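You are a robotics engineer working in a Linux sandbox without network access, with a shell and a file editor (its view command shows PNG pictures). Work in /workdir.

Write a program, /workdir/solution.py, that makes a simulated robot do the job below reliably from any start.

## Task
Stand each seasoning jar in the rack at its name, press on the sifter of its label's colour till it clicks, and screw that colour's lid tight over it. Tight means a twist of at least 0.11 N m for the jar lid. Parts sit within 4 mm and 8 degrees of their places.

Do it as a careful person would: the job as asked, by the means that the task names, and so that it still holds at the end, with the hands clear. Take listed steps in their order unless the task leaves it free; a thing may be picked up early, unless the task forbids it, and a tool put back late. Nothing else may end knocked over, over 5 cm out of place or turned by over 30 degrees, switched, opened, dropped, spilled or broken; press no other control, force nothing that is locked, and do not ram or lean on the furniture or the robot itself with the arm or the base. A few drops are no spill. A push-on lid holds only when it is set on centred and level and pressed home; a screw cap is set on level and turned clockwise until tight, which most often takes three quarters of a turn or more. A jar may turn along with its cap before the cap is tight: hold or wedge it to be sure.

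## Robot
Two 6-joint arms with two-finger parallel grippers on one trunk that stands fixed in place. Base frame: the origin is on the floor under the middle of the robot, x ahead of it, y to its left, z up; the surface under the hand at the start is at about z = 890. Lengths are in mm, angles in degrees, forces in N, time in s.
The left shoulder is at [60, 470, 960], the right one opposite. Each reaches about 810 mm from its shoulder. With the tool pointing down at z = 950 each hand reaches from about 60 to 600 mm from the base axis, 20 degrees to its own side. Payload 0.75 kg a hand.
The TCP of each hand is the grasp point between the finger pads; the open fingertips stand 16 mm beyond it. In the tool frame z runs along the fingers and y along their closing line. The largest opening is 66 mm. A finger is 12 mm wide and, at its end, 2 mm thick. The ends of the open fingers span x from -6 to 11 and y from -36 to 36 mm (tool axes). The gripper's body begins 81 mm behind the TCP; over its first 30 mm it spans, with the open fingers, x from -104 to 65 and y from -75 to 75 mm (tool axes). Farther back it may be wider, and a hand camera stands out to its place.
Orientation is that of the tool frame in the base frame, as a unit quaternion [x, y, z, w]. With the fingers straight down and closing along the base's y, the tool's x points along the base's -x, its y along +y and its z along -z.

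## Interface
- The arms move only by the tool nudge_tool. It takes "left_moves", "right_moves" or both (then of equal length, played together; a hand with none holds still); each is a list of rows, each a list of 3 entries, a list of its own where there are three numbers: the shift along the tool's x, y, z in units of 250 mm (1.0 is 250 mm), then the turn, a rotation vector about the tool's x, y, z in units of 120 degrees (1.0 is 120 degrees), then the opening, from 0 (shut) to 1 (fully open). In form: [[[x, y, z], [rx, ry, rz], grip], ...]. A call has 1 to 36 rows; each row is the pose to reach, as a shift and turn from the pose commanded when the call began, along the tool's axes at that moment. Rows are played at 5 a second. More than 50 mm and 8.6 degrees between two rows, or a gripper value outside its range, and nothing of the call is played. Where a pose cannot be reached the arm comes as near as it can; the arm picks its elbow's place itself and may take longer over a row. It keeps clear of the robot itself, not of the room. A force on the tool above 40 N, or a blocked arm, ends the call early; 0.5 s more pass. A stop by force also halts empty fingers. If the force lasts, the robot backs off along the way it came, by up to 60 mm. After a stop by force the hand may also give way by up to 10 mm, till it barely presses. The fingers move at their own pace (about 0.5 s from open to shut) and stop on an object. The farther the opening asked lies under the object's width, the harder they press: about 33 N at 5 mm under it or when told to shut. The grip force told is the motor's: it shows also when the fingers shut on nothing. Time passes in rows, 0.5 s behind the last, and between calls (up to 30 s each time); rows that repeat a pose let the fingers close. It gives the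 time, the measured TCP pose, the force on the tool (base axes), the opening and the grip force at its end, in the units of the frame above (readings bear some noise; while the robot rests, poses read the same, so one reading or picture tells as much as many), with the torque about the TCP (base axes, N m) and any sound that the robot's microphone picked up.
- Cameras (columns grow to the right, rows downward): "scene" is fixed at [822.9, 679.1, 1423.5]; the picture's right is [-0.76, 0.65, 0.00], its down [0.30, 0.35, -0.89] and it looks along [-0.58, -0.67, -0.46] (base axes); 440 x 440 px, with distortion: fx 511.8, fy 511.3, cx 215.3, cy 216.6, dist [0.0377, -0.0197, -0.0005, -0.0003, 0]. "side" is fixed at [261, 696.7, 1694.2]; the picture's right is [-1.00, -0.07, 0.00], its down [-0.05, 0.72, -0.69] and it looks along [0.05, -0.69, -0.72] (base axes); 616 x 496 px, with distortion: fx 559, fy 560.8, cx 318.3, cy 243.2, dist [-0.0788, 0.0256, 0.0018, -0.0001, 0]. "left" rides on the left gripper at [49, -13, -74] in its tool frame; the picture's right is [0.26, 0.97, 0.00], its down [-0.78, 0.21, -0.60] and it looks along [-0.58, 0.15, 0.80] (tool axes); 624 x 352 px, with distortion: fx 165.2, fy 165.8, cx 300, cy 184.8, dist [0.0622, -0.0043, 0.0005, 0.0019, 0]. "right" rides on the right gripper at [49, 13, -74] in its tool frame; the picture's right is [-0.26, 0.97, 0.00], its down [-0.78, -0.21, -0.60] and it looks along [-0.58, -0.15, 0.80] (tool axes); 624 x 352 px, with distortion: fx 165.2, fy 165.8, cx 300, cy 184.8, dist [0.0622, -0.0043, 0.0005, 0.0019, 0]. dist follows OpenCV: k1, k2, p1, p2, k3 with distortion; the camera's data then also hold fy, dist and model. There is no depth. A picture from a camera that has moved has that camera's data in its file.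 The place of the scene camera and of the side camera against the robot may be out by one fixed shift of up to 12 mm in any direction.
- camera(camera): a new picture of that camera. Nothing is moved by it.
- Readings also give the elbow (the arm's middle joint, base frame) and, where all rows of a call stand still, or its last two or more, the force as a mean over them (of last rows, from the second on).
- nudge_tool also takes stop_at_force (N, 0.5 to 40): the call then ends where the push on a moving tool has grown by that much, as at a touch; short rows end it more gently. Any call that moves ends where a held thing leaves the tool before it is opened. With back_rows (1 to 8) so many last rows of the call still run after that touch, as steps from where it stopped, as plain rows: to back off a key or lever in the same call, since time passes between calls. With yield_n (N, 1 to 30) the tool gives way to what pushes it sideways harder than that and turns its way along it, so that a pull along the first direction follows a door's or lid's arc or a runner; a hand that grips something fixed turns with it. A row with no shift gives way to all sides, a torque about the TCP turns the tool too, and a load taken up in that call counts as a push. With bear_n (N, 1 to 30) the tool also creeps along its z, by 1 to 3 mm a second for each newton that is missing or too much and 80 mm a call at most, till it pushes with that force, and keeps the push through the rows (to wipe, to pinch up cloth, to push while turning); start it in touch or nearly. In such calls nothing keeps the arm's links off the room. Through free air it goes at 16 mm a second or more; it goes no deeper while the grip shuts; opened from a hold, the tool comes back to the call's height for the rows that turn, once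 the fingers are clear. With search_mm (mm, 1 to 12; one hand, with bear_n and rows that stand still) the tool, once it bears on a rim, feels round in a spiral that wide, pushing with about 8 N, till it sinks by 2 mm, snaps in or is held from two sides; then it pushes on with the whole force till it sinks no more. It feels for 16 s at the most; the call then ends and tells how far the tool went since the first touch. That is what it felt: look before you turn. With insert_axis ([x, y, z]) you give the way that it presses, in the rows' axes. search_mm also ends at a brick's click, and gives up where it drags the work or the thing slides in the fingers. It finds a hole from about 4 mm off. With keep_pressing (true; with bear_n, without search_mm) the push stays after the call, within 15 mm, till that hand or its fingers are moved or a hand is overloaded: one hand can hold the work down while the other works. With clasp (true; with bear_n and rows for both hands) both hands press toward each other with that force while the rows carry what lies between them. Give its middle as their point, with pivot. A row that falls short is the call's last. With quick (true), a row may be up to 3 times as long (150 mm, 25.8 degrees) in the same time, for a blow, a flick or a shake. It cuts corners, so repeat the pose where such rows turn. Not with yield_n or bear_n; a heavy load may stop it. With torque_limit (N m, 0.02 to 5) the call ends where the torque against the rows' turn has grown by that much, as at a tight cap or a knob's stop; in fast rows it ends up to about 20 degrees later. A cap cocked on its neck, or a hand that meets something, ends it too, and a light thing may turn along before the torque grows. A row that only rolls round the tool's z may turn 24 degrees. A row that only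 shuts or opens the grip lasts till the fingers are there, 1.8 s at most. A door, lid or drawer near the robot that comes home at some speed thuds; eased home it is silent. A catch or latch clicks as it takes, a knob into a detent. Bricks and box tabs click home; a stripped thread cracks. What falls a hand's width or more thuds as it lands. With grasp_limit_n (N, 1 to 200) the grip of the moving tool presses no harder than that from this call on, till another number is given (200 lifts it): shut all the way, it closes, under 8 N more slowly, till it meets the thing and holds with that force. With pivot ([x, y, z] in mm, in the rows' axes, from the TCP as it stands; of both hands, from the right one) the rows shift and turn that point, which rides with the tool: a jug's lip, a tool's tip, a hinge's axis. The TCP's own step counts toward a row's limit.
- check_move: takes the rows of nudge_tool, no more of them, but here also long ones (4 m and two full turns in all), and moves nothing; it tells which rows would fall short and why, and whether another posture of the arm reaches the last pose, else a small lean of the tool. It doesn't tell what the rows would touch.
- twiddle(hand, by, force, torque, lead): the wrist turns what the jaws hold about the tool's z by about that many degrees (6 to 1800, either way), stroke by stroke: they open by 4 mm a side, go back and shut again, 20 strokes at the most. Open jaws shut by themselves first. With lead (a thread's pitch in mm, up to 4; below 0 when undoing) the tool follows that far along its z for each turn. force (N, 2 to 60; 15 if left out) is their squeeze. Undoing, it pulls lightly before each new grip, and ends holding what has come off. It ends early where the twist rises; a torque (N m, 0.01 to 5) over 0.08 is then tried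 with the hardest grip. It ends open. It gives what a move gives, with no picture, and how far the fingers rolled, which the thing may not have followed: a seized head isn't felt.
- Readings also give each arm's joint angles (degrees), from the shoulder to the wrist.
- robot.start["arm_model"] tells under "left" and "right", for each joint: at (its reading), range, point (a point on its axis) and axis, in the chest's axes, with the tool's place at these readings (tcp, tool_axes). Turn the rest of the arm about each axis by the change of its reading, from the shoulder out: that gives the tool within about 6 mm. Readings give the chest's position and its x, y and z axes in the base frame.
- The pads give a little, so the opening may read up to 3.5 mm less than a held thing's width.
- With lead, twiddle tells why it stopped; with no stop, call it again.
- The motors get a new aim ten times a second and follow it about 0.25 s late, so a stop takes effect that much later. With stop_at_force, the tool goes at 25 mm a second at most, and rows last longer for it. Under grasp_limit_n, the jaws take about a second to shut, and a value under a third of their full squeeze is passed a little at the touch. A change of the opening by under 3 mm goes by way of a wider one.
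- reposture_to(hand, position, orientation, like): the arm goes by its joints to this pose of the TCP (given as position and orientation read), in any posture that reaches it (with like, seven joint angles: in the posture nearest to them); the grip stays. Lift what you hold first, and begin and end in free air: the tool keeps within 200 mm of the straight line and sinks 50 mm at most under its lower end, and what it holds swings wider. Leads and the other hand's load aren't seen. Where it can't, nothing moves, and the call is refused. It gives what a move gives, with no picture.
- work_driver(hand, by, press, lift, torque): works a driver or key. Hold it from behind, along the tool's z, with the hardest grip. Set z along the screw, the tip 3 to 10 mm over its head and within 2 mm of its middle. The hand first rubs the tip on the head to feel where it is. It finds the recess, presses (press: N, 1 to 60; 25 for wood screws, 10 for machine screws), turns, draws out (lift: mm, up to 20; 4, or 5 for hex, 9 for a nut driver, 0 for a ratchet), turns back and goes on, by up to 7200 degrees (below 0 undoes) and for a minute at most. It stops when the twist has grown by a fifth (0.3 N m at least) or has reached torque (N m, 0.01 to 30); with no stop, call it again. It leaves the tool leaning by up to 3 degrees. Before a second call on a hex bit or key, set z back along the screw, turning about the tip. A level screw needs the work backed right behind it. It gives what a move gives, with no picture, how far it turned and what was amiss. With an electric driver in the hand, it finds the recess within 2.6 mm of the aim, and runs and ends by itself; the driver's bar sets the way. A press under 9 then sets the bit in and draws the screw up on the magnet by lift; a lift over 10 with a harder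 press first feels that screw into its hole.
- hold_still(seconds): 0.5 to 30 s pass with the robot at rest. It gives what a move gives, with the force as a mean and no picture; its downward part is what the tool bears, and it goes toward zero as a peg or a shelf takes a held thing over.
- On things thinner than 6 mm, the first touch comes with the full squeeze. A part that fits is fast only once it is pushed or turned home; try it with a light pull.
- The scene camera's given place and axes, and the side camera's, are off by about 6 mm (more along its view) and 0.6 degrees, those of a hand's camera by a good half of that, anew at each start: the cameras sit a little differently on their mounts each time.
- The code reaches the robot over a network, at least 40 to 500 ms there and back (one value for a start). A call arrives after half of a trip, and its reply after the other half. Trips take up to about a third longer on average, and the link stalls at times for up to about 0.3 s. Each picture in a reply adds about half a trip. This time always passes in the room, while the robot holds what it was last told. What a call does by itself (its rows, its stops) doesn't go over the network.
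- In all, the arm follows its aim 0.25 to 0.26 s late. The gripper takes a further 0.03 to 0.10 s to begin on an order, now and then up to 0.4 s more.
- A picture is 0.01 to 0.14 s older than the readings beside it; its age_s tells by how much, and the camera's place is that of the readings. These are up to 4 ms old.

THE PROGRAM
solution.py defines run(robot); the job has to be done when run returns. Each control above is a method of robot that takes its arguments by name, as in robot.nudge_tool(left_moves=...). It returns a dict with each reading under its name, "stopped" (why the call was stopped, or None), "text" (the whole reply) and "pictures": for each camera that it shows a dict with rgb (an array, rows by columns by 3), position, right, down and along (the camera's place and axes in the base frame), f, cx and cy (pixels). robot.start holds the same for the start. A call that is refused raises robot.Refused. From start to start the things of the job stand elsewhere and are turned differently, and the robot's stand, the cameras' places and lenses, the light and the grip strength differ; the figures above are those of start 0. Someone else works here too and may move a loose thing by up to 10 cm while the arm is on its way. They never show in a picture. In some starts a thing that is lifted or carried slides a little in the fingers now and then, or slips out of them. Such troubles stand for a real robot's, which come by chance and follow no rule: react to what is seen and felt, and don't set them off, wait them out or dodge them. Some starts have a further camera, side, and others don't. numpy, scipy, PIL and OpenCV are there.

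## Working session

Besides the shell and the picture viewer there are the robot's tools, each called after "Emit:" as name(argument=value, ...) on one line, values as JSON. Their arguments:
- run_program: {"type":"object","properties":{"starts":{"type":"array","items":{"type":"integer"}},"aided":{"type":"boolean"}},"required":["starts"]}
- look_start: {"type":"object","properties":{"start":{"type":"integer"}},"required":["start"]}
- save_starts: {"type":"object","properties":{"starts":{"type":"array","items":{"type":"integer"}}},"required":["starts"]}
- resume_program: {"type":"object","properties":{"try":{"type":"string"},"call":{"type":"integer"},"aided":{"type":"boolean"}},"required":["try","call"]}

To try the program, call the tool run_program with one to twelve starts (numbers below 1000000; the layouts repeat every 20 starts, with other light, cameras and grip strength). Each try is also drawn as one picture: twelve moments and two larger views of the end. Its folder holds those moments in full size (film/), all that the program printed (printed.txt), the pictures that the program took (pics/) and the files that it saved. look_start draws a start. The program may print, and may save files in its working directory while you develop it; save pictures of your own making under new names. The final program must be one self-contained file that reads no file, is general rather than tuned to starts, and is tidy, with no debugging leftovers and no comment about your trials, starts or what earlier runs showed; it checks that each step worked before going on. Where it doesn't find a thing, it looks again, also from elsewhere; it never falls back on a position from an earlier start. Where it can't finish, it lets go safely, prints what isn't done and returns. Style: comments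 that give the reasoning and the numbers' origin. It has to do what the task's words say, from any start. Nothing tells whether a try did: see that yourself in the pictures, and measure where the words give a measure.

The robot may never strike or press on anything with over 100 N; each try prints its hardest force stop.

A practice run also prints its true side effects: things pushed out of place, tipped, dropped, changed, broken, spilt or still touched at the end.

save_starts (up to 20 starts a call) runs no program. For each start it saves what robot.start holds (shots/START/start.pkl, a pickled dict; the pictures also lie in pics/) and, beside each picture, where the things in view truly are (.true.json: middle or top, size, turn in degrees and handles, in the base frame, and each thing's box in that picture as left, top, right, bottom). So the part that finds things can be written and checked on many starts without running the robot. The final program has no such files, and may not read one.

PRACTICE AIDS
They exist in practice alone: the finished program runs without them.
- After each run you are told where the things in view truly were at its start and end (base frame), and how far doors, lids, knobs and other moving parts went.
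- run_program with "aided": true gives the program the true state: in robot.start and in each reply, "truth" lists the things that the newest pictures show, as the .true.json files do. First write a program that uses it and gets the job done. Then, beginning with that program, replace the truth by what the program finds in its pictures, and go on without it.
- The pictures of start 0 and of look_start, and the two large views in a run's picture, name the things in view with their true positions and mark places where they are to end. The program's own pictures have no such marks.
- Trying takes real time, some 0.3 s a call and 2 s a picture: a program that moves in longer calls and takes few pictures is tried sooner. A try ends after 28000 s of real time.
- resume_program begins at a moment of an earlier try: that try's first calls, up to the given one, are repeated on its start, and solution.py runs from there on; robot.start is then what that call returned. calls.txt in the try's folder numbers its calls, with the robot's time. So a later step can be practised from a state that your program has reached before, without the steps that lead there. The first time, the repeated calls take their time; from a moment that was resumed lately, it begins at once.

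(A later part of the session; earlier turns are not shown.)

```bash
cd /workdir; ls; wc -l src/*.py; cat mk.sh; cat src/a_geometry.py src/b_pictures.py
```

```text
dev
mk.sh
ov.py
ov.txt
pics
runs
shots
solution.py
src
start0
t1.py
  126 src/a_geometry.py
  135 src/b_pictures.py
  240 src/c_things.py
  165 src/d_scene.py
  227 src/e_arm.py
  148 src/f_bench.py
  105 src/g_plan.py
  263 src/h_job.py
 1409 total
#!/bin/bash
# mk.sh dev [run call] | mk.sh final
cd /workdir
cat src/[a-w]_*.py | python3 -c "
import sys,re
s=sys.stdin.read(); s=re.sub(r'\n+(# -{20,})',r'\n\n\n\1',s); sys.stdout.write(s)" > /tmp/final.py
if [ "$1" = dev ]; then cat /tmp/final.py dev/rec.py dev/trace.py > solution.py; [ -n "$2" ] && echo "RESUME=('$2',$3)" >> solution.py; else cp /tmp/final.py solution.py; fi
python3 -c "compile(open('solution.py').read(),'s','exec')" && wc -l solution.py
"""Rack four seasoning jars, press their sifters on and screw their lids tight.

The arms are soft and their readings are degrees off, so nothing is done by dead reckoning.
One Kalman filter holds the arms' errors and the places of all things, and every picture of a
hand camera corrects both by the edges that it shows.  Lengths are in mm; angles are in radians
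where they are not marked as degrees.
"""
import itertools

import cv2
import numpy as np
from scipy.spatial import ConvexHull
from scipy.spatial.transform import Rotation

DEG = np.pi / 180
COUNTER = 890.0  # height of the counter, from the task


# ---------------------------------------------------------------------------------- geometry

def pose(turn=(0, 0, 0), at=(0, 0, 0)):
    """The 4 x 4 pose with a rotation vector and an origin."""
    T = np.eye(4)
    T[:3, :3] = cv2.Rodrigues(np.array(turn, float))[0]
    T[:3, 3] = at
    return T


def inv(T):
    out = np.eye(4)
    out[:3, :3] = T[:3, :3].T
    out[:3, 3] = -T[:3, 3] @ T[:3, :3]
    return out


def carry(T, points):
    return points @ T[:3, :3].T + T[:3, 3]


def turn_of(T):
    return Rotation.from_matrix(T[:3, :3]).as_rotvec()


def yaw_of(T):
    return np.arctan2(T[1, 0], T[0, 0])


def tilt_of(T):
    return np.arccos(np.clip(T[2, 2], -1, 1))


def wrap(angle, period=2 * np.pi):
    return (angle + period / 2) % period - period / 2


def adjoint(T):
    """Takes a small (shift, turn) in the frame T to the same motion in T's parent frame."""
    out = np.zeros((6, 6))
    out[:3, :3] = out[3:, 3:] = T[:3, :3]
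    out[:3, 3:] = np.cross(T[:3, 3], T[:3, :3].T).T
    return out


def box(low, high):
    return np.array(list(itertools.product(*zip(low, high))), float)


def ring(radius, z, count=16):
    angles = np.arange(count) * 2 * np.pi / count
    return np.stack([radius * np.cos(angles), radius * np.sin(angles), np.full(count, z)], 1)


def solid(*points):
    """A convex body as the planes (outward normal, offset) that bound the points."""
    return np.unique(ConvexHull(np.vstack(points)).equations.round(6), axis=0)


def hidden(planes, eye, points, margin):
    """Which points lie in or behind a convex body, grown by a margin, as seen from the eye."""
    start = planes[:, :3] @ eye + planes[:, 3] - margin
    rate = (points - eye) @ planes[:, :3].T
    cut = -start / np.where(np.abs(rate) < 1e-9, 1e-9, rate)
    enter = np.where(rate < 0, cut, -9).max(1)
    leave = np.where(rate >= 0, cut, 9).min(1)
    return (enter < leave) & (enter < 1) & (leave > 0)


# -------------------------------------------------------------------------------- kinematics

# The links, as robot.start["arm_model"] gives them: the elbow is 300 mm along the upper arm
# and 59.55 mm off it.
SHOULDER = {"left": np.array([60.0, 470.0, 960.0]), "right": np.array([60.0, -470.0, 960.0])}
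CRANK = np.arctan2(59.55, 300)
UPPER, FORE, HAND = np.hypot(59.55, 300), 300.0, 199.7


def links(q):
    """The frames of the six joints and of the TCP, from the shoulder."""
    steps = [((0, 0, q[0]), 0), ((0, q[1] + CRANK, 0), 0), ((0, q[2] - CRANK, 0), UPPER),
             ((0, 0, q[3]), FORE), ((0, q[4], 0), 0), ((0, 0, q[5]), 0), ((0, 0, 0), HAND)]
    return list(itertools.accumulate((pose(turn, (0, 0, z)) for turn, z in steps), np.matmul))


def screws(q):
    """Columns: how each joint moves the hand, as (shift at the shoulder, turn)."""
    frames = links(q)
    return np.stack([adjoint(T)[:, k] for T, k in zip(frames, (5, 4, 4, 5, 4, 5))], 1)


def joints_for(T):
    """The elbow-up joint angles that bring the TCP to T, given from the shoulder."""
    wrist = T[:3, 3] - HAND * T[:3, 2]
    swing = np.arctan2(wrist[1], wrist[0])
    bend = np.arccos(np.clip((wrist @ wrist - UPPER**2 - FORE**2) / (2 * UPPER * FORE), -1, 1))
    slope = (np.arctan2(np.hypot(*wrist[:2]), wrist[2])
             - np.arctan2(FORE * np.sin(bend), UPPER + FORE * np.cos(bend)))
    M = inv(pose((0, 0, swing)) @ pose((0, slope + bend, 0))) @ T
    return np.array([swing, slope - CRANK, bend + CRANK, np.arctan2(M[1, 2], M[0, 2]),
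                     np.arccos(np.clip(M[2, 2], -1, 1)), np.arctan2(M[2, 1], -M[2, 0])])


def tool_pose(at, heading, lean):
    """Fingers down, closing on a level line, their tips leaning out along the heading."""
    return pose((0, 0, heading), at) @ pose((0, np.pi - lean, 0))


# ---------------------------------------------------------------------------------- pictures

# Hue and its tolerance (degrees).  Jar label, rack plate, sifter and lid of a set share it.
HUES = {"red": (1, 18), "yellow": (46, 14), "green": (125, 40), "blue": (217, 35)}


def sample(image, pixels):
    """Bilinear values at an array of (column, row) positions."""
    grid = pixels.astype(np.float32).reshape(len(pixels), -1, 2)
    values = cv2.remap(image, grid, None, cv2.INTER_LINEAR, borderMode=cv2.BORDER_REPLICATE)
    return values.reshape(pixels.shape[:-1] + image.shape[2:])


class View:
    """A picture, its lens, and one map for each kind of edge: high inside, low outside."""

    def __init__(self, picture):
        self.pose = pose(at=picture["position"])
        axes = np.array([picture["right"], picture["down"], picture["along"]]).T
        self.pose[:3, :3] = Rotation.from_matrix(axes).as_matrix()
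        self.focal = np.array([picture["f"], picture.get("fy", picture["f"])])
        self.centre = np.array([picture["cx"], picture["cy"]]) - 0.5  # pixel middles are whole
        self.lens = np.array(picture.get("dist", [0] * 5), float)
        # Most of every picture is pale counter, which gives the colour cast and the exposure.
        rgb = picture["rgb"].astype(np.float32) / 255
        some = rgb[::3, ::3].reshape(-1, 3)
        top = some.max(1)
        pale = (some.min(1) > 0.65 * top) & (top > 0.3) & (top < 0.95)
        if pale.sum() > 100:
            white = np.median(some[pale] / top[pale, None], 0) * np.percentile(top[pale], 60)
            rgb /= white.astype(np.float32)
        self.rgb = rgb
        hue, saturation, value = cv2.split(cv2.cvtColor(rgb, cv2.COLOR_RGB2HSV))
        # The fingers have dark edges within them too, so their map is flat below a grey.
        self.maps = {"dark": -0.4 * np.log(rgb[..., 2] + 0.05), "black": -np.clip(value, 0.35, 0.75)}
        for colour, (middle, width) in HUES.items():
            chroma = saturation * value * np.exp(-(wrap(hue - middle, 360) / width) ** 4)
            self.maps[colour] = chroma / (value + 0.08)
            # A label can have the hue of the spice behind it, but is always the more vivid.
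            self.maps[colour + " label"] = 0.45 * np.log(chroma + 0.05)

    def project(self, points):
        local = carry(inv(self.pose), points)
        flat = local[..., :2] / np.maximum(local[..., 2:], 1e-3)
        flat *= np.minimum(1, 2.6 / (np.linalg.norm(flat, axis=-1, keepdims=True) + 1e-9))
        x, y = flat[..., :1], flat[..., 1:]
        r2 = x * x + y * y
        k1, k2, p1, p2, k3 = self.lens
        skew = np.concatenate([2 * p1 * x * y + p2 * (r2 + 2 * x * x),
                               2 * p2 * x * y + p1 * (r2 + 2 * y * y)], -1)
        return (flat * (1 + r2 * (k1 + r2 * (k2 + r2 * k3))) + skew) * self.focal + self.centre

    def shows(self, pixels, border=3):
        size = np.array(self.rgb.shape[1::-1])
        return ((pixels > border) & (pixels < size - 1 - border)).all(-1)

    def spot(self, pixel, z):
        """Where the ray through a pixel meets a level plane; None where it runs upward."""
        matrix = np.array([[self.focal[0], 0, self.centre[0]], [0, self.focal[1], self.centre[1]],
                           [0, 0, 1]])
        flat = cv2.undistortPoints(np.array([[pixel]], float), matrix, self.lens).ravel()
        ray, eye = self.pose[:3, :3] @ np.append(flat, 1), self.pose[:3, 3]
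        return eye + ray * (z - eye[2]) / ray[2] if ray[2] < -0.15 else None

    def blobs(self, colour):
        """The middles of a colour's patches; closing joins a plate across its lettering."""
        mask = (self.maps[colour + " label"] > -0.7) & (self.maps[colour] > 0.3)
        mask = cv2.morphologyEx(mask.astype(np.uint8), cv2.MORPH_CLOSE, np.ones((3, 3)))
        _, _, stats, middles = cv2.connectedComponentsWithStats(mask)
        return middles[1:][stats[1:, cv2.CC_STAT_AREA] >= 12]

    def edge_offsets(self, name, pixels, normals, reach=2.0):
        """How far outward of each pixel the edge lies, and whether it is a clean one."""
        steps = np.arange(-reach, reach + 0.1, 0.5)
        line = pixels[:, None] + steps[:, None] * normals[:, None]
        drop = (sample(self.maps[name], line - normals[:, None])
                - sample(self.maps[name], line + normals[:, None]))
        offset = steps[np.argmax(drop * np.exp(-0.5 * (steps / reach) ** 2), 1)]
        # Blur mixes the two sides' colours in proportion, so summing the inner colour's share
        # across the edge places it to a fraction of a pixel, whatever the map's curve is.
        across = np.arange(-2.5, 2.6, 0.5)
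        for _ in range(2):
            mix = sample(self.rgb, pixels[:, None]
                         + (offset[:, None] + across)[..., None] * normals[:, None])
            outer = mix[:, -2:].mean(1)
            step = mix[:, :2].mean(1) - outer
            size = (step * step).sum(1) + 1e-6
            share = ((mix[:, 1:-1] - outer[:, None]) * step[:, None]).sum(2) / size[:, None]
            change = np.trapezoid(share, dx=0.5, axis=1) - 2
            offset = offset + np.clip(change, -1, 1)
        return offset, (drop.max(1) > 0.1) & (np.abs(change) < 0.3) & (size > 0.06**2)


# An outline is an array of samples, each with three rows: a point on the edge, the piece of
# edge that it stands for, and the direction out of the face.

def straight(a, b, outward, step):
    a, b = np.array(a, float), np.array(b, float)
    length = np.linalg.norm(b - a)
    count = max(2, int((length - 3) / step))  # corners are blurred, so 1.5 mm stay out
    points = a + np.linspace(1.5, length - 1.5, count)[:, None] * (b - a) / length
    return np.stack(np.broadcast_arrays(points, (b - a) / count, np.array(outward, float)), 1)


def rectangle(middle, u, v, step):
    middle, u, v = (np.array(x, float) for x in (middle, u, v))
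    return np.vstack([straight(middle + a - b, middle + a + b, a / np.linalg.norm(a), step)
                      for a, b in ((u, v), (-u, v), (v, u), (-v, u))])


def circle(radius, z, step):
    out = ring(1, 0, max(16, int(2 * np.pi * radius / step)))
    piece = np.cross((0, 0, 1), out) * 2 * np.pi * radius / len(out)
    return np.stack([out * radius + (0, 0, z), piece, out], 1)


def drum(radius, low, high, eye, step):
    """The silhouette of an upright cylinder: each rim where only one of its faces is seen."""
    parts = []
    for z, face_seen in ((high, eye[2] > high), (low, eye[2] < low)):
        rim = circle(radius, z, step)
        side_seen = ((eye - rim[:, 0]) * rim[:, 2]).sum(1) > 0
        rim = rim[side_seen != face_seen]
        if not face_seen:
            rim[:, 2] = (0, 0, 1 if z == high else -1)
        parts.append(rim)
    away = np.hypot(*eye[:2])
    if away > 1.05 * radius:
        for side in (-1, 1):
            angle = np.arctan2(eye[1], eye[0]) + side * np.arccos(radius / away)
            out = np.array([np.cos(angle), np.sin(angle), 0])
            parts.append(straight(out * radius + (0, 0, low), out * radius + (0, 0, high), out, step))
    return np.vstack(parts)
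```

```bash
cd /workdir; cat src/c_things.py
```

```text
# ------------------------------------------------------------------------------------ things

class Frame:
    """A rigid body whose pose against its parent takes six places in the filter's state."""

    def __init__(self, parent=None, local=None):
        self.parent, self.local, self.slot = parent, np.eye(4) if local is None else local, None

    def world(self):
        return self.parent.world() @ self.local if self.parent else self.local

    def motion(self):
        return adjoint(self.world())

    def correct(self, step):
        self.local = self.local @ pose(step[3:], step[:3])

    def jacobian(self, size):
        """How the state's errors move this body in the world."""
        J = self.parent.jacobian(size) if self.parent else np.zeros((6, size))
        if self.slot:
            J[:, self.slot] += self.motion()
        return J


class Joints(Frame):
    """The chain from shoulder to TCP; its six states are the errors of the joints' readings."""

    def __init__(self, parent):
        super().__init__(parent)
        self.read, self.error = np.zeros(6), np.zeros(6)

    def motion(self):
        return adjoint(self.parent.world()) @ screws(self.read + self.error)

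    def correct(self, step):
        self.error = self.error + step
        self.local = links(self.read + self.error)[-1]


# The things' measures were taken from calibrated pictures.  A thing's frame lies in the middle
# of its underside, with z up.

class Thing(Frame):
    in_sight = 400.0  # farther from a hand's camera, its edges run together

    def __init__(self, colour, local):
        super().__init__(None, local)
        self.colour = colour
        self.seen = self.shown = 0.0  # in the last picture: share of its edges found, in view
        self.belief = 0.0  # the sum of what pictures showed of it here, beyond chance

    def __str__(self):
        return f"{self.colour} {type(self).__name__.lower()}"


class Cap(Thing):
    def outlines(self, eye, step):
        return {self.colour: drum(self.rim, *self.band, eye, step)}


class Sifter(Cap):
    radius, height = 18.0, 11.0
    pinch, opening = 9.0, 52.0  # the height at which the fingers take it, and how wide they come
    rim, band = 18.0, (0.0, 10.1)  # the silhouette, which ends at the bevels
    foot = ring(radius, 0)
    solids = [solid(ring(radius, 0), ring(radius, height))]


class Lid(Cap):
    radius, height, pinch, opening = 23.0, 27.0, 20.0, 59.0
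    rim, band = 22.8, (0.2, 26.0)
    foot = ring(radius, 0)
    solids = [solid(ring(radius, 0), ring(radius, height))]


class Jar(Thing):
    half, shoulder, radius, height = 22.0, 58.0, 17.5, 78.0  # a square body under a round neck
    pinch, opening, in_sight = 70.0, 56.0, 300.0
    label_half, label_band = 18.0, (25.0, 51.0)
    foot = np.clip(ring(2 * half, 0), -half, half)
    solids = [solid(box((-half, -half, 0), (half, half, shoulder))),
              solid(ring(radius, shoulder), ring(radius, height))]

    def outlines(self, eye, step):
        """The glass hardly shows, but each side bears a label.  Those seen edge-on stay out."""
        low, high = self.label_band
        labels = [np.zeros((0, 3, 3))]
        for out in ring(1, 0, 4):
            middle = out * self.half + (0, 0, (low + high) / 2)
            if (eye - middle) @ out > 0.25 * np.linalg.norm(eye - middle):
                labels.append(rectangle(middle, np.cross((0, 0, self.label_half), out),
                                        (0, 0, (high - low) / 2), step))
        return {self.colour + " label": np.vstack(labels)}


class Rack(Thing):
    height, pitch, floor, in_sight = 28.0, 72.0, 10.0, 450.0
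    pocket_y, pocket_half = 8.25, 23.4
    plate_y, plate_z, plate_half = -28.9, 28.5, (30.9, 8.9)
    foot = box((-146, -42, 0), (146, 42, 0))
    solids = [solid(foot, foot + (0, 0, height))]

    def __init__(self, order, local):
        super().__init__("seasoning", local)
        self.places = {colour: (k - 1.5) * self.pitch for k, colour in enumerate(order)}

    def seat(self, colour):
        """Where the jar of a colour stands, in the rack's frame."""
        return pose(at=(self.places[colour], self.pocket_y, self.floor))

    def outlines(self, eye, step):
        half, (long, short) = self.pocket_half, self.plate_half
        parts = {colour: rectangle((x, self.plate_y, self.plate_z), (long, 0, 0), (0, short, 0), step)
                 for colour, x in self.places.items()}
        parts["dark"] = np.vstack([rectangle((x, self.pocket_y, self.height), (half, 0, 0),
                                             (0, half, 0), step) for x in self.places.values()])
        return parts


class Fingers(Thing):
    """The hand's own fingers.  They hide things, and their edges tell where its camera sits."""

    # One finger in the tool frame, y counted from half the opening.  It is a wedge that toes in
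    # toward its tip, on a rounded root.
    edges = [((-0.7, -0.1, 11.5), (-19.1, 5.0, -40), (-1, 0, 0)),
             ((10.3, 2.4, 11.5), (18.5, 19.1, -28), (1, 0.5, 0)),
             ((-0.5, -0.2, 13.4), (9.0, 0.0, 14.6), (0, 0, 1))]
    wedge = np.array([(0, 0, 13.4), (9.3, 0, 14.6), (9.7, 1.3, 14.6), (0, 1.3, 13.4),
                      (-25, 6.5, -57), (27, 6.5, -57), (24.5, 31, -57), (-22, 31, -57)])
    root = np.array([(x, y, z) for y in (6, 36) for x, z in
                     ((22, -44), (29, -47), (33, -53), (32, -61), (24, -81), (-22, -81), (-22, -57))])

    # Behind the fingers: the rail, the hand's camera, the housing opposite it, and the wrist.
    body = [((-24, -77, -115), (24, 77, -81)), ((44, -26, -97), (66, 26, -72)),
            ((-115, -25, -150), (-20, 25, -105)), ((-35, -35, -200), (35, 35, -110))]

    def __init__(self, tool):
        super().__init__("black", np.eye(4))
        self.parent = tool

    def points(self, gap):
        """Points on the whole hand, close enough for no part to fit between them."""
        finger = np.vstack([*np.linspace(self.wedge[:4], self.wedge[4:], 8), self.root])
        blocks = [list(itertools.product(*(np.linspace(a, b, 2 + (b - a) // 25) for a, b in zip(*block))))
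                  for block in self.body]
        return np.vstack([(finger + (0, gap / 2, 0)) * (1, side, 1) for side in (-1, 1)] + blocks)

    def open_to(self, gap):
        self.gap = gap
        self.solids = [solid((part + (0, gap / 2, 0)) * (1, side, 1))
                       for part in (self.wedge, self.root) for side in (-1, 1)]

    def outlines(self, eye, step):
        one = np.vstack([straight(a, b, out, 2.5) for a, b, out in self.edges])
        one[:, 0, 1] += self.gap / 2
        both = np.vstack([one, one * (1, -1, 1)])
        # The root of the finger nearer to the camera covers the far end of its outer edge.
        covered = (both[:, 0, 1] * eye[1] > 0) & (both[:, 0, 0] > 0) & (both[:, 0, 2] < -15)
        return {"black": both[~covered]}


class Sight:
    """The edges of one thing that a view should show, if the thing is where it is thought."""

    def __init__(self, view, thing, others):
        self.view, self.thing = view, thing
        T, eye = thing.world(), view.pose[:3, 3]
        step = np.clip(2 * np.linalg.norm(eye - T[:3, 3]) / view.focal[0], 1.5, 4)  # about 2 px
        outlines = thing.outlines(carry(inv(T), eye), step)
        names = np.concatenate([[name] * len(part) for name, part in outlines.items()])
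        edges = np.vstack(list(outlines.values())) @ T[:3, :3].T
        edges[:, 0] += T[:3, 3]
        keep = view.shows(view.project(edges[:, 0])) & ((edges[:, 0] - eye) @ view.pose[:3, 2] > 5)
        for other in others:
            if other is not thing and keep.any():
                back = inv(other.world())
                for planes in other.solids:
                    keep[keep] = ~hidden(planes, carry(back, eye), carry(back, edges[keep, 0]), 1.2)
        self.share = keep.mean() if keep.sum() >= 6 else 0.0
        self.names, self.points = names[keep], edges[keep, 0]
        if not self.share:
            return
        pixels = view.project(self.points)
        lens = (view.project(self.points[:, None] + 0.05 * np.eye(3)) - pixels[:, None]) / 0.05
        along, outward = np.einsum("nki,nij->knj", edges[keep, 1:], lens)
        length = np.linalg.norm(along, axis=1) + 1e-9
        self.normals = along[:, ::-1] * (1, -1) / length[:, None]
        self.normals *= np.sign((self.normals * outward).sum(1))[:, None]
        self.weights = np.minimum(1, length / 3)  # blur ties samples within 3 px together
        # Pixels by which each edge moves outward for a small motion of the thing.
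        push = np.einsum("nij,nj->ni", lens, self.normals)
        self.rows = np.hstack([push, np.cross(self.points, push)])

    def moved(self, motions, which=slice(None)):
        points = self.points[which]
        return self.view.project(points + motions[..., None, :3]
                                 + np.cross(motions[..., None, 3:], points))

    def contrast(self, motions, width):
        """For each trial motion, the share of the outline that parts inside from outside."""
        total = np.zeros(len(motions))
        some = np.arange(0, len(self.points), len(self.points) // 90 + 1)
        for name in set(self.names[some]):
            which = some[self.names[some] == name]
            pixels, step = self.moved(motions, which), width * self.normals[which]
            image = self.view.maps[name]
            drop = sample(image, pixels - step) - sample(image, pixels + step)
            total += (np.clip(drop / 0.25, -0.3, 1) * self.view.shows(pixels)) @ self.weights[which]
        return total / self.weights[some].sum()

    def lock_on(self, doubt):
        """The motion, within a covariance, that lays the outline best onto the picture.

        A random search that narrows round its best try until edges can be read directly.
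        """
        values, axes = np.linalg.eigh(doubt)
        root = axes * np.sqrt(np.maximum(values, 0))
        spread = np.sqrt(((self.rows @ root) ** 2).sum(1).mean())  # in pixels
        random, best, scale = np.random.default_rng(0), np.zeros(6), 1.3
        while spread * scale > 0.7:
            count = int(np.clip(40 * (spread * scale) ** 2, 120, 1500))
            tries = best + scale * np.vstack([np.zeros(6), random.normal(size=(count, 6))])
            score = self.contrast(tries @ root.T, np.clip(0.4 * spread * scale, 1.2, 3))
            best = tries[np.argmax(score - 0.004 * (tries**2).sum(1))]
            scale *= 0.45
        return root @ best

    def offsets(self, motion):
        """Each edge's offset from where it was expected, read near the moved outline."""
        pixels = self.moved(motion)
        offset, clean = np.zeros(len(pixels)), np.zeros(len(pixels), bool)
        for name in set(self.names):
            which = self.names == name
            offset[which], clean[which] = self.view.edge_offsets(name, pixels[which],
                                                                 self.normals[which])
        offset += 0.2 * np.isin(self.names, ("dark", "black"))  # bright ground eats into dark shapes
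        return offset + self.rows @ motion, clean & self.view.shows(pixels)
```

```bash
cd /workdir; cat src/d_scene.py
```

```text
# ------------------------------------------------------------------------------------ filter

def spreads(shift, turn):
    """Six standard deviations from shifts in mm and turns in degrees, one or three of each."""
    return np.concatenate([np.broadcast_to(shift, 3), np.broadcast_to(turn, 3) * DEG])


class Scene:
    """An iterated Kalman filter over the poses of all frames."""

    def __init__(self):
        self.frames, self.things, self.cov = [], [], np.zeros((0, 0))

    def add(self, frame, doubt):
        frame.slot = slice(len(self.cov), len(self.cov) + 6)
        self.frames.append(frame)
        self.cov = np.pad(self.cov, (0, 6))
        self.loosen(frame, doubt)
        return frame

    def loosen(self, frame, doubt):
        """The frame may have moved by this much along and about its own axes."""
        self.cov[frame.slot, frame.slot] += np.diag(np.square(doubt))

    def put(self, frame, parent, local, doubt):
        """Forget where the frame was and start anew from this pose."""
        frame.parent, frame.local = parent, local
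        self.cov[frame.slot] = self.cov[:, frame.slot] = 0
        self.loosen(frame, doubt)

    def between(self, thing, camera):
        return thing.jacobian(len(self.cov)) - camera.jacobian(len(self.cov))

    def weigh(self, rows, misses, weights, so_far, scales):
        """The state's correction and covariance; outliers lose weight as the scale narrows."""
        step = np.zeros(len(self.cov))
        for scale in scales:
            robust = weights / (1 + ((misses - rows @ step) / scale) ** 2) ** 2
            system = np.eye(len(step)) + self.cov @ (rows.T @ (rows * robust[:, None]))
            step = np.linalg.solve(system, self.cov @ (rows.T @ (robust * misses)) - so_far)
        for frame in self.frames:
            frame.correct(step[frame.slot])
        cov = np.linalg.solve(system, self.cov)
        return step, (cov + cov.T) / 2

    def sighted(self, thing, camera, there, doubt):
        """Correct the state by a pose of the thing that was fitted to one view."""
        miss = inv(thing.world()) @ there
        rows = adjoint(inv(thing.world())) @ self.between(thing, camera)
        self.cov = self.weigh(rows, np.append(miss[:3, 3], turn_of(miss)), doubt**-2.0, 0, [np.inf])[1]

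    def update(self, view, camera, things, screens):
        """Correct the state by the edges of these things; the screens may hide them."""
        so_far, cov = np.zeros(len(self.cov)), self.cov
        for thing in things:
            thing.seen = thing.shown = 0.0
        for _ in range(4):
            view.pose = camera.world()
            rows, misses, weights, read = [], [], [], []
            for thing in things:
                sight = Sight(view, thing, screens)
                thing.shown = sight.share
                if not sight.share:
                    continue
                J = self.between(thing, camera)
                motion = sight.lock_on(J @ cov @ J.T)
                offset, clean = sight.offsets(motion)
                read.append((sight, sight.rows @ J, offset, clean))
                # A few chance edges must not drag a thing that isn't there.
                if clean @ sight.weights > 0.35 * sight.weights.sum():
                    # Edges scatter by 0.3 px and the shapes hold to 0.15 mm.  Errors of light
                    # and shape are common to a thing, so it counts for 25 samples at most.
                    noise = 0.3**2 + 0.15**2 * (sight.rows[:, :3] ** 2).sum(1)
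                    weight = sight.weights * clean
                    rows.append(read[-1][1])
                    misses.append(offset)
                    weights.append(weight / max(1.5, weight.sum() / 25) / noise)
            step = np.zeros(len(self.cov))
            if rows:
                step, cov = self.weigh(np.vstack(rows), np.concatenate(misses),
                                       np.concatenate(weights), so_far, (20, 6, 2, 1, 0.7, 0.7))
                so_far += step
            for sight, J, offset, clean in read:
                fits = clean & (np.abs(offset - J @ step) < 1.2)
                sight.thing.seen = fits @ sight.weights / sight.weights.sum()
            if all(np.abs(J @ step).max() < 0.5 for _, J, _, _ in read):
                break
        self.cov = cov
        view.pose = camera.world()


def standing(at, yaw=0.0):
    return pose((0, 0, yaw), (at[0], at[1], COUNTER))


def match(view, thing, screens, doubt):
    """Move a thing within its doubt to fit one view, and tell how sure the fit is (0 to 1)."""
    sight = Sight(view, thing, screens)
    if sight.share < 0.4:
        return 0.0
    root = thing.motion() * doubt
    thing.correct(np.linalg.solve(thing.motion(), sight.lock_on(root @ root.T)))
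    trial = Scene()
    trial.update(view, Frame(None, view.pose), [trial.add(thing, 0.4 * doubt)], screens)
    sight = Sight(view, thing, screens)
    if sight.share < 0.4:
        return 0.0
    # Short outlines fit by chance, so five samples' worth is counted as missing.
    found = thing.seen / (1 + 5 / sight.weights.sum())
    return min(found, sight.contrast(np.zeros((1, 6)), 1.5)[0])


def candidates(view, kind, colour, screens):
    """Things of a kind that may stand on the counter at a colour's patches, with their scores."""
    for pixel in view.blobs(colour):
        at = view.spot(pixel, COUNTER + kind.height / 2)
        if at is None or np.linalg.norm(at - view.pose[:3, 3]) > kind.in_sight:
            continue
        starts, doubt = [(at, 0.0)], spreads((4, 4, 0), 0)
        if kind is Jar:  # the patch may be the whole jar or only a label on its near side
            away = at[:2] - view.pose[:2, 3]
            starts = [(at[:2] + away / np.linalg.norm(away) * back, yaw * DEG)
                      for back in (0, 18) for yaw in (0, 30, 60)]
            doubt = spreads((7, 7, 0), (0, 0, 10))
        for start in starts:
            thing = kind(colour, standing(*start))
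            yield match(view, thing, screens, doubt), thing


def rack_candidates(view, screens):
    """Racks that fit a row of one patch of each colour, in any order and either way round."""
    spots = [[at[:2] for at in (view.spot(pixel, COUNTER + Rack.plate_z)
                                for pixel in view.blobs(colour)) if at is not None]
             for colour in HUES]
    places = (np.arange(4) - 1.5) * Rack.pitch
    for four in itertools.product(*spots):
        four = np.array(four)
        middle = four.mean(0)
        if np.abs(four - middle).max() > 3 * Rack.pitch:
            continue
        line = np.linalg.svd(four - middle)[2][0]
        for axis in (line, -line):
            order = np.argsort(four @ axis)
            stretch = (four[order] - middle) @ axis @ places / (places @ places)
            miss = four[order] - middle - stretch * places[:, None] * axis
            # An uncalibrated camera can stretch the row by a quarter, but leaves it straight.
            if 0.75 < stretch < 1.3 and np.abs(miss).max() < 12:
                eye = view.pose[:3, 3]
                at = eye + (np.append(middle, COUNTER + Rack.plate_z) - eye) / stretch
                rack = Rack([list(HUES)[k] for k in order],
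                            pose((0, 0, np.arctan2(axis[1], axis[0])), at)
                            @ pose(at=(0, -Rack.plate_y, -Rack.plate_z)))
                yield match(view, rack, screens, spreads(4, (5, 3, 1.5))), rack


def room(points, things, enough=20.0):
    """How far each set of points keeps from the things, up to enough; less near corners."""
    least = np.full(points.shape[:-1], enough)
    for thing in things:
        local = carry(inv(thing.world()), points)
        near = ((local[..., 2] < thing.height + enough)
                & (np.abs(local[..., :2]) < thing.foot.max(0)[:2] + enough).all(-1))
        for planes in thing.solids:
            least[near] = np.minimum(least[near], (local[near] @ planes[:, :3].T + planes[:, 3]).max(-1))
    return least.min(-1)
```

```bash
cd /workdir; cat src/e_arm.py src/f_bench.py
```

```text
# -------------------------------------------------------------------------------------- arms

OPEN = 66.0  # the largest opening
REACH = 596.0  # shoulder to wrist; the elbow is straight at 606
# The joints' springs (N mm per radian), and how exactly each comes to rest on a small step.
STIFFNESS = np.array([43, 265, 227, 10.4, 37.1, 10.4]) * 1000
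SCATTER = np.array([0.1, 0.2, 0.2, 0.08, 0.08, 0.12]) * DEG


def give(q):
    """How far each joint sags below its aim, and the half width of its friction's dead band.

    Both were measured by comparing aims and readings.  Shoulder and elbow bear the part of the
    arm's weight that the motors don't make up for, and their friction grows with it.
    """
    frames = links(q)
    down = np.cross(frames[1][:3, 1], (0, 0, 1))  # a lever along this turns the joints downward
    elbow = down @ (1.48 * frames[2][:3, 2] + 1.5 * frames[6][:3, 2] - 1.62 * frames[6][:3, 0])
    shoulder = elbow + 3.57 * down @ frames[1][:3, 2]
    sag = -np.array([0, shoulder, elbow, 0, 0, 0]) * 1000 / STIFFNESS
    band = [0.22, 0.14 + 0.096 * abs(shoulder), 0.14 + 0.118 * abs(elbow), 0.16, 0.16, 0.28]
    return sag, np.array(band) * DEG


def read_pose(reply, side):
    T = pose(at=reply[side + "_position"])
    T[:3, :3] = Rotation.from_quat(reply[side + "_orientation"]).as_matrix()
    return T


def refined(q, told, doubt):
    """Joint angles, known to a doubt, drawn toward a reading of the TCP from the shoulder."""
    now, scale = links(q)[-1], 1 / spreads(0.1, 0.05)
    J = scale[:, None] * adjoint(pose(at=-now[:3, 3])) @ screws(q)
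    miss = scale * np.append(told[:3, 3] - now[:3, 3], turn_of(told @ inv(now)))
    return q + np.linalg.solve(J.T @ J + np.eye(6) / doubt**2, J.T @ miss)


def read_joints(reply, side):
    """The six joint angles.  They come rounded to 0.1 degrees; the TCP's reading refines them."""
    q = np.delete(reply[side + "_joint angles"], 2) * DEG  # the third of the seven is a dummy
    if side == "left":
        q *= (-1, 1, 1, -1, 1, -1)  # that arm counts its rolls the other way round
    return refined(q, pose(at=-SHOULDER[side]) @ read_pose(reply, side), 0.03 * DEG)


def blend(a, b, share):
    """The pose that share of the way from a to b."""
    T = pose(turn_of(b @ inv(a)) * share) @ a
    T[:3, 3] = a[:3, 3] + (b[:3, 3] - a[:3, 3]) * share
    return T


def raised(T, by):
    return pose(at=(0, 0, by)) @ T


def apart(a, b):
    """How far two poses lie apart; a turn counts as in the rows' limit, 8.6 degrees as 50 mm."""
    return max(np.linalg.norm(b[:3, 3] - a[:3, 3]), np.linalg.norm(turn_of(b @ inv(a))) * 333)


class Trouble(Exception):
    """A step went otherwise than planned."""


class Arm:
    """One arm, moved by where its hand truly is.  Sag and friction are allowed for by joint."""

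    def __init__(self, robot, side, scene):
        self.robot, self.side, self.scene = robot, side, scene
        # The errors to expect: 2 to 6 degrees at the hand and some 3 mm in the camera's mount,
        # by the task; the hand's own frame takes the encoders' rounding, anew after each move.
        self.base = scene.add(Frame(None, pose(at=SHOULDER[side])), spreads(4, (0.4, 0.4, 0)))
        self.joints = scene.add(Joints(self.base), np.full(6, 3 * DEG))
        self.tool = scene.add(Frame(self.joints), np.zeros(6))
        self.mount = inv(read_pose(robot.start, side)) @ View(robot.start["pictures"][side]).pose
        self.camera = scene.add(Frame(self.tool, self.mount), spreads(3, 0.35))
        self.fingers = Fingers(self.tool)
        self.opening, self.load, self.heard, self.calibrated = OPEN, None, "", False
        self.take(robot.start)
        self.aim = self.joints.read + give(self.joints.read)[0]

    def take(self, reply):
        """Take over the readings of a reply."""
        before = self.tool.world()
        self.joints.read = read_joints(reply, self.side)
        self.joints.correct(np.zeros(6))
        self.fingers.open_to(reply[self.side + "_finger_gap"])
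        self.scene.put(self.tool, self.joints, np.eye(4), spreads(0.25, 0.06))
        # The errors change a little with posture, the more the farther the arm has gone.
        gone = np.linalg.norm((self.tool.world() - before)[:3] * (150, 150, 150, 1))
        self.scene.loosen(self.joints, np.full(6, 0.003 * np.sqrt(gone) * DEG))
        self.reply = reply
        self.heard += str(reply.get("heard") or "")

    def picture(self):
        """A new view from the hand's camera, placed by the filter."""
        view = View(self.robot.camera(camera=self.side)["pictures"][self.side])
        # The arm creeps on a little after a move; the camera's given place tells how far.
        told = pose(at=-SHOULDER[self.side]) @ view.pose @ inv(self.mount)
        self.joints.read = refined(self.joints.read, told, 0.1 * DEG)
        self.joints.correct(np.zeros(6))
        view.pose = self.camera.world()
        return view

    def stretch(self, T):
        """The distance from shoulder to wrist with the TCP at T."""
        return np.linalg.norm(T[:3, 3] - HAND * T[:3, 2] - self.base.local[:3, 3])

    def bearing(self, at):
        return np.arctan2(*(at[:2] - SHOULDER[self.side][:2])[::-1])

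    def within_reach(self, T):
        """T, drawn level toward the shoulder as far as the arm's length demands."""
        wrist = T[:3, 3] - HAND * T[:3, 2] - self.base.local[:3, 3]
        spare = np.sqrt((REACH + 3) ** 2 - wrist[2] ** 2) / np.hypot(*wrist[:2]) - 1
        return pose(at=np.append(wrist[:2] * min(spare, 0), 0)) @ T

    def readings_for(self, T):
        local = inv(self.base.local) @ self.within_reach(T) @ inv(self.tool.local)
        return joints_for(local) - self.joints.error

    def wind_up(self):
        """How far each joint's aim pulls on it now."""
        return self.aim - self.joints.read - give(self.joints.read)[0]

    def play(self, aims, opening=None, free=True, **options):
        """Send the joints' aims as rows.  Free: the hand touches nothing at the end."""
        self.opening = self.opening if opening is None else opening
        steps = [q for a, b in zip([self.aim] + aims, aims)
                 for q in np.linspace(a, b, 2 + int(apart(links(a)[-1], links(b)[-1]) / 45))[1:]]
        for first in range(0, len(steps), 36):
            some, start = steps[first:first + 36], inv(links(self.aim)[-1])
            rows = [[(T[:3, 3] / 250).tolist(), (turn_of(T) / DEG / 120).tolist(), self.opening / OPEN]
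                    for T in (start @ links(q)[-1] for q in some)]
            self.take(self.robot.nudge_tool(**{self.side + "_moves": rows}, **options))
            self.aim = some[-1]
            if self.reply["stopped"]:
                break
        if free or self.reply["stopped"]:
            # A free joint rests within its dead band, so any more is an error of the reckoning.
            pull, band = self.wind_up(), give(self.joints.read)[1]
            self.aim = self.aim - pull + np.clip(pull, -band, band)
        if self.load and not self.holds(self.load):
            raise Trouble(f"the {self.load} left the fingers")
        if self.reply["stopped"] and "torque_limit" not in options:
            raise Trouble(f"the {self.side} arm was stopped: {self.reply['stopped']}")

    def holds(self, part):
        """The opening may read 3.5 mm under a held thing's width, by the task."""
        return -5 < self.fingers.gap - 2 * part.radius < 4

    def aims_along(self, poses, push=0.0):
        """Aims that lead through the poses, pressing down with a force (N) at the TCP."""
        q, pull, aims = self.joints.read, self.wind_up(), []
        for T, force in zip(poses, np.broadcast_to(push, len(poses))):
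            q, before = self.readings_for(T), q
            sag, band = give(q)
            pull = np.clip(pull + 4 * (q - before), -band, band)
            aims.append(q + sag + pull + self.pressing(T, force))
        return aims

    def pressing(self, T, force):
        """What the joints' aims must lead by, to press straight down at T."""
        wrench = np.array([0, 0, -force, *np.cross(T[:3, 3], (0, 0, -force))])
        return self.joints.motion().T @ wrench / STIFFNESS

    def go(self, *way, pace=32.0, opening=None, free=True):
        """Go straight from pose to pose, easing in and out, by at most pace mm a row."""
        poses = []
        for a, b in zip((self.tool.world(),) + way, way):
            count = int(1.5 * apart(a, b) / pace + 0.9)
            poses += [blend(a, b, s * s * (3 - 2 * s)) for s in np.arange(1, count + 1) / max(count, 1)]
        self.play(self.aims_along(poses + [way[-1]]), opening, free)

    def grip(self, opening, free=True, **options):
        """Move the fingers alone."""
        self.play([self.aim] * 2, opening, free, **options)

    def step(self, change):
        """Turn some joints by small angles, and ease the others off so that they stay put."""
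        q = self.joints.read + change
        sag, band = give(q)
        aim = q + sag + np.where(change != 0, np.sign(change) * band, 0.4 * self.wind_up())
        count = 1 + int(np.abs(aim - self.aim).max() / (0.7 * DEG))
        return list(np.linspace(self.aim, aim, count + 1)[1:]) + [aim]

    def settle(self, body, goal, tolerance):
        """Bring the hand, or what it holds, to a pose within tolerances along the goal's axes.

        Each joint that moves stops a little off, so each try moves only the set of joints that
        is likely to leave the least error.  Returns that error, in tolerances.
        """
        for attempt in range(7):
            now = body.world()
            miss = np.append(goal[:3, 3] - now[:3, 3], turn_of(goal @ inv(now)))
            scale = np.kron(np.eye(2), goal[:3, :3].T) / tolerance[:, None]
            miss, J = scale @ miss, scale @ adjoint(pose(at=-now[:3, 3])) @ self.joints.motion()
            if np.abs(miss).max() < 1 or attempt == 6:
                return np.abs(miss).max()
            options = []
            for used in itertools.product((0, 1), repeat=6):
                # The damping keeps the steps short where the arm is nearly straight.
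                K = J * used
                change = np.linalg.solve(K.T @ K + np.eye(6) / (4 * DEG) ** 2, K.T @ miss) * used
                if any(used):
                    options.append((np.sum((miss - J @ change) ** 2) + np.sum((K * SCATTER) ** 2), change))
            self.play(self.step(min(options, key=lambda option: option[0])[1]))

    def shoulder_arc(self, T, rise):
        """T turned about the shoulder's level axis until it is higher by rise (mm).

        The counter is about as high as the shoulder, so this one joint moves the hand nearly
        straight up and down, while friction holds all that the other five have lined up.
        """
        out = T[:3, 3] - self.base.local[:3, 3]
        axis = np.cross(out, (0, 0, 1)) / np.hypot(*out[:2])
        hub = self.base.local[:3, 3]
        return pose(axis * rise / np.hypot(*out[:2]), hub) @ pose(at=-hub) @ T

    def dip(self, by, free=True):
        """Lower the hand by the shoulder alone."""
        lever = np.hypot(*(self.tool.world()[:2, 3] - self.base.local[:2, 3]))
        self.play(self.step(np.array([0, by / lever, 0, 0, 0, 0])), free=free)


# ----------------------------------------------------------------------------------- looking

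# Where the left hand looks from (TCP, heading and lean in degrees); the right one mirrors it.
# Together the views cover the counter within reach, from above all that stands there, and
# their postures differ enough to show each joint's error.  The first ones span the middle.
STATIONS = [((360, 130, 1120), -20, 25), ((440, 130, 1110), -15, 25), ((400, 60, 1060), -70, 30),
            ((290, 130, 1080), -20, 10), ((280, 300, 1080), -20, 10), ((350, 340, 1090), -10, 15),
            ((420, 340, 1090), -10, 20), ((490, 320, 1080), -10, 30)]
PARKED = ((300, 380, 1080), -20, 10)  # clear of the other arm's work
CRUISE = 1005.0  # the lowest TCP on a way: a hand passes over crockery, a jar over the rack
CHANCE, SURE = 0.35, 0.3  # the share of its edges that a wrong fit finds; the belief to act on


def station(side, at, heading, lean):
    sign = 1 if side == "left" else -1
    return tool_pose(np.multiply(at, (1, sign, 1)), sign * heading * DEG, lean * DEG)


class Bench:
    """The two arms, and what their cameras have shown of the things on the counter."""

    def __init__(self, robot):
        self.scene = Scene()
        self.arms = [Arm(robot, side, self.scene) for side in SHOULDER]
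        self.rack, self.parts = None, {}  # parts by kind and colour
        self.ground = []  # places where things have stood, so that the counter lies between them

    def things(self, but=None):
        return [thing for thing in [self.rack, *self.parts.values()] if thing and thing is not but]

    def travel(self, arm, goal, opening=None):
        """Go to a pose, as low as the things between allow: a slipping load then falls least."""
        for other in self.arms:
            if other is not arm:
                self.park(other)
        points = arm.fingers.points(max(arm.opening, opening or 0))
        if arm.load:
            points = np.vstack([points, carry(arm.load.local, arm.load.foot)])
        start = arm.tool.world()
        for height in np.arange(CRUISE, CRUISE + 120, 8):
            a, b = (raised(T, max(0, height - T[2, 3])) for T in (start, goal))
            way = [arm.within_reach(blend(a, b, s)) for s in np.linspace(0, 1, 30)]
            if room(np.array([carry(T, points) for T in way]), self.things(arm.load)).min() > 13:
                break
        arm.go(a, b, goal, opening=opening)

    def park(self, arm):
        now, goal = arm.tool.world(), station(arm.side, *PARKED)
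        if apart(now, goal) > 80:
            arm.go(raised(now, max(0, goal[2, 3] - now[2, 3])), goal)

    def look(self, arm):
        """Take a picture, correct all that it shows, and seek what is missing in it."""
        view = arm.picture()
        if arm.opening > 0:
            self.scene.update(view, arm.camera, [arm.fingers], [])
        if not (arm.calibrated and self.rack.belief):
            self.find_rack(arm, view)
        if not arm.calibrated:
            return
        near = [thing for thing in self.things() if thing.in_sight > np.linalg.norm(
            carry(thing.world(), np.array([0, 0, thing.height / 2])) - view.pose[:3, 3])]
        for thing in self.things():
            thing.seen = thing.shown = 0.0
        self.scene.update(view, arm.camera, near, self.things() + [arm.fingers])
        for thing in near:
            gone = thing.shown > 0.6 and thing.seen < 0.2
            thing.belief = 0 if gone else np.clip(thing.belief + thing.shown * (thing.seen - CHANCE), 0, 1)
        self.discover(arm, view)

    def find_rack(self, arm, view):
        """The rack lies level on the counter, so one view of it also places the camera."""
        fits = rack_candidates(view, self.held_by(self.rack) + [arm.fingers])
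        score, found = max(fits, key=lambda fit: fit[0], default=(0, None))
        if score < 0.55:  # the plates alone, with the pockets on the wrong side, score about half
            return
        there = found.world()
        if not self.rack:
            self.rack = self.scene.add(found, np.zeros(6))
        if not self.rack.belief:
            self.scene.put(self.rack, None, standing(there[:3, 3], yaw_of(there)),
                           spreads((50, 50, 0), (0, 0, 10)))
        self.scene.sighted(self.rack, arm.camera, there, spreads(2, (2, 1, 0.7)))
        view.pose, arm.calibrated, self.rack.belief = arm.camera.world(), True, SURE

    def held_by(self, thing):
        return [part for part in self.parts.values() if thing and part.parent is thing]

    def outdoes(self, key, score):
        """Whether a fit of this score says more about a part than all earlier pictures."""
        part = self.parts.get(key)
        return score - CHANCE > 0.1 + (0 if not part else np.inf if part.parent else part.belief)

    def discover(self, arm, view):
        """Seek the parts that are still unknown, in doubt, or gone from their places."""
        sure = [thing for thing in self.things() if thing.belief >= SURE or thing.parent]
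        fits = [fit for key in itertools.product((Jar, Sifter, Lid), HUES)
                if self.parts.get(key) not in sure
                for fit in candidates(view, *key, sure + [arm.fingers])]
        for score, found in sorted(fits, key=lambda fit: -fit[0]):
            key, there = (type(found), found.colour), found.world()
            free = room(carry(there, np.array([[0, 0, 5.0]])), sure, 30.0) > found.radius - 4
            if free and self.outdoes(key, score):
                if key not in self.parts:
                    self.parts[key] = self.scene.add(found, np.zeros(6))
                part, turn = self.parts[key], 20 if key[0] is Jar else 0
                self.scene.put(part, None, there, spreads((20, 20, 0), (0, 0, turn)))
                self.scene.sighted(part, arm.camera, there, spreads((2, 2, 50), (90, 90, 4)))
                part.belief = score - CHANCE
                sure.append(part)

    def look_from(self, arm, T):
        self.travel(arm, T, OPEN)
        self.look(arm)

    def look_at(self, at, turn):
        """Look at a place from the nearer arm, so that it shows ahead of the fingers."""
        arm = min(self.arms, key=lambda arm: np.linalg.norm(at - SHOULDER[arm.side]))
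        heading = arm.bearing(at) + turn * DEG
        self.look_from(arm, tool_pose((at[0] - 60 * np.cos(heading), at[1] - 60 * np.sin(heading),
                                       COUNTER + 180), heading, 25 * DEG))

    def sweep(self):
        """Look from each station in turn; the caller stops when it has seen enough."""
        for arm in self.arms:
            for place in STATIONS:
                yield self.look_from(arm, station(arm.side, *place))

    def survey(self):
        """Look over the whole counter.  Only the rack calibrates an arm, so it must be found."""
        for _ in range(2):
            list(self.sweep())
            if all(arm.calibrated for arm in self.arms):
                self.ground = [thing.world()[:2, 3] for thing in self.things() if thing.belief >= SURE]
                return
        raise Trouble("the rack was not found")

    def locate(self, find):
        """The thing that find() gives, once it is surely where it is thought to be."""
        for number, _ in enumerate(itertools.chain([None], self.sweep())):
            thing = find()
            if thing and (thing.belief or not number):
                for turn in (0, 45, -45):
                    if thing.belief < SURE:
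                        self.look_at(thing.world()[:3, 3], turn)
                if thing.belief >= SURE:
                    return thing
        raise Trouble("it was not found")
```

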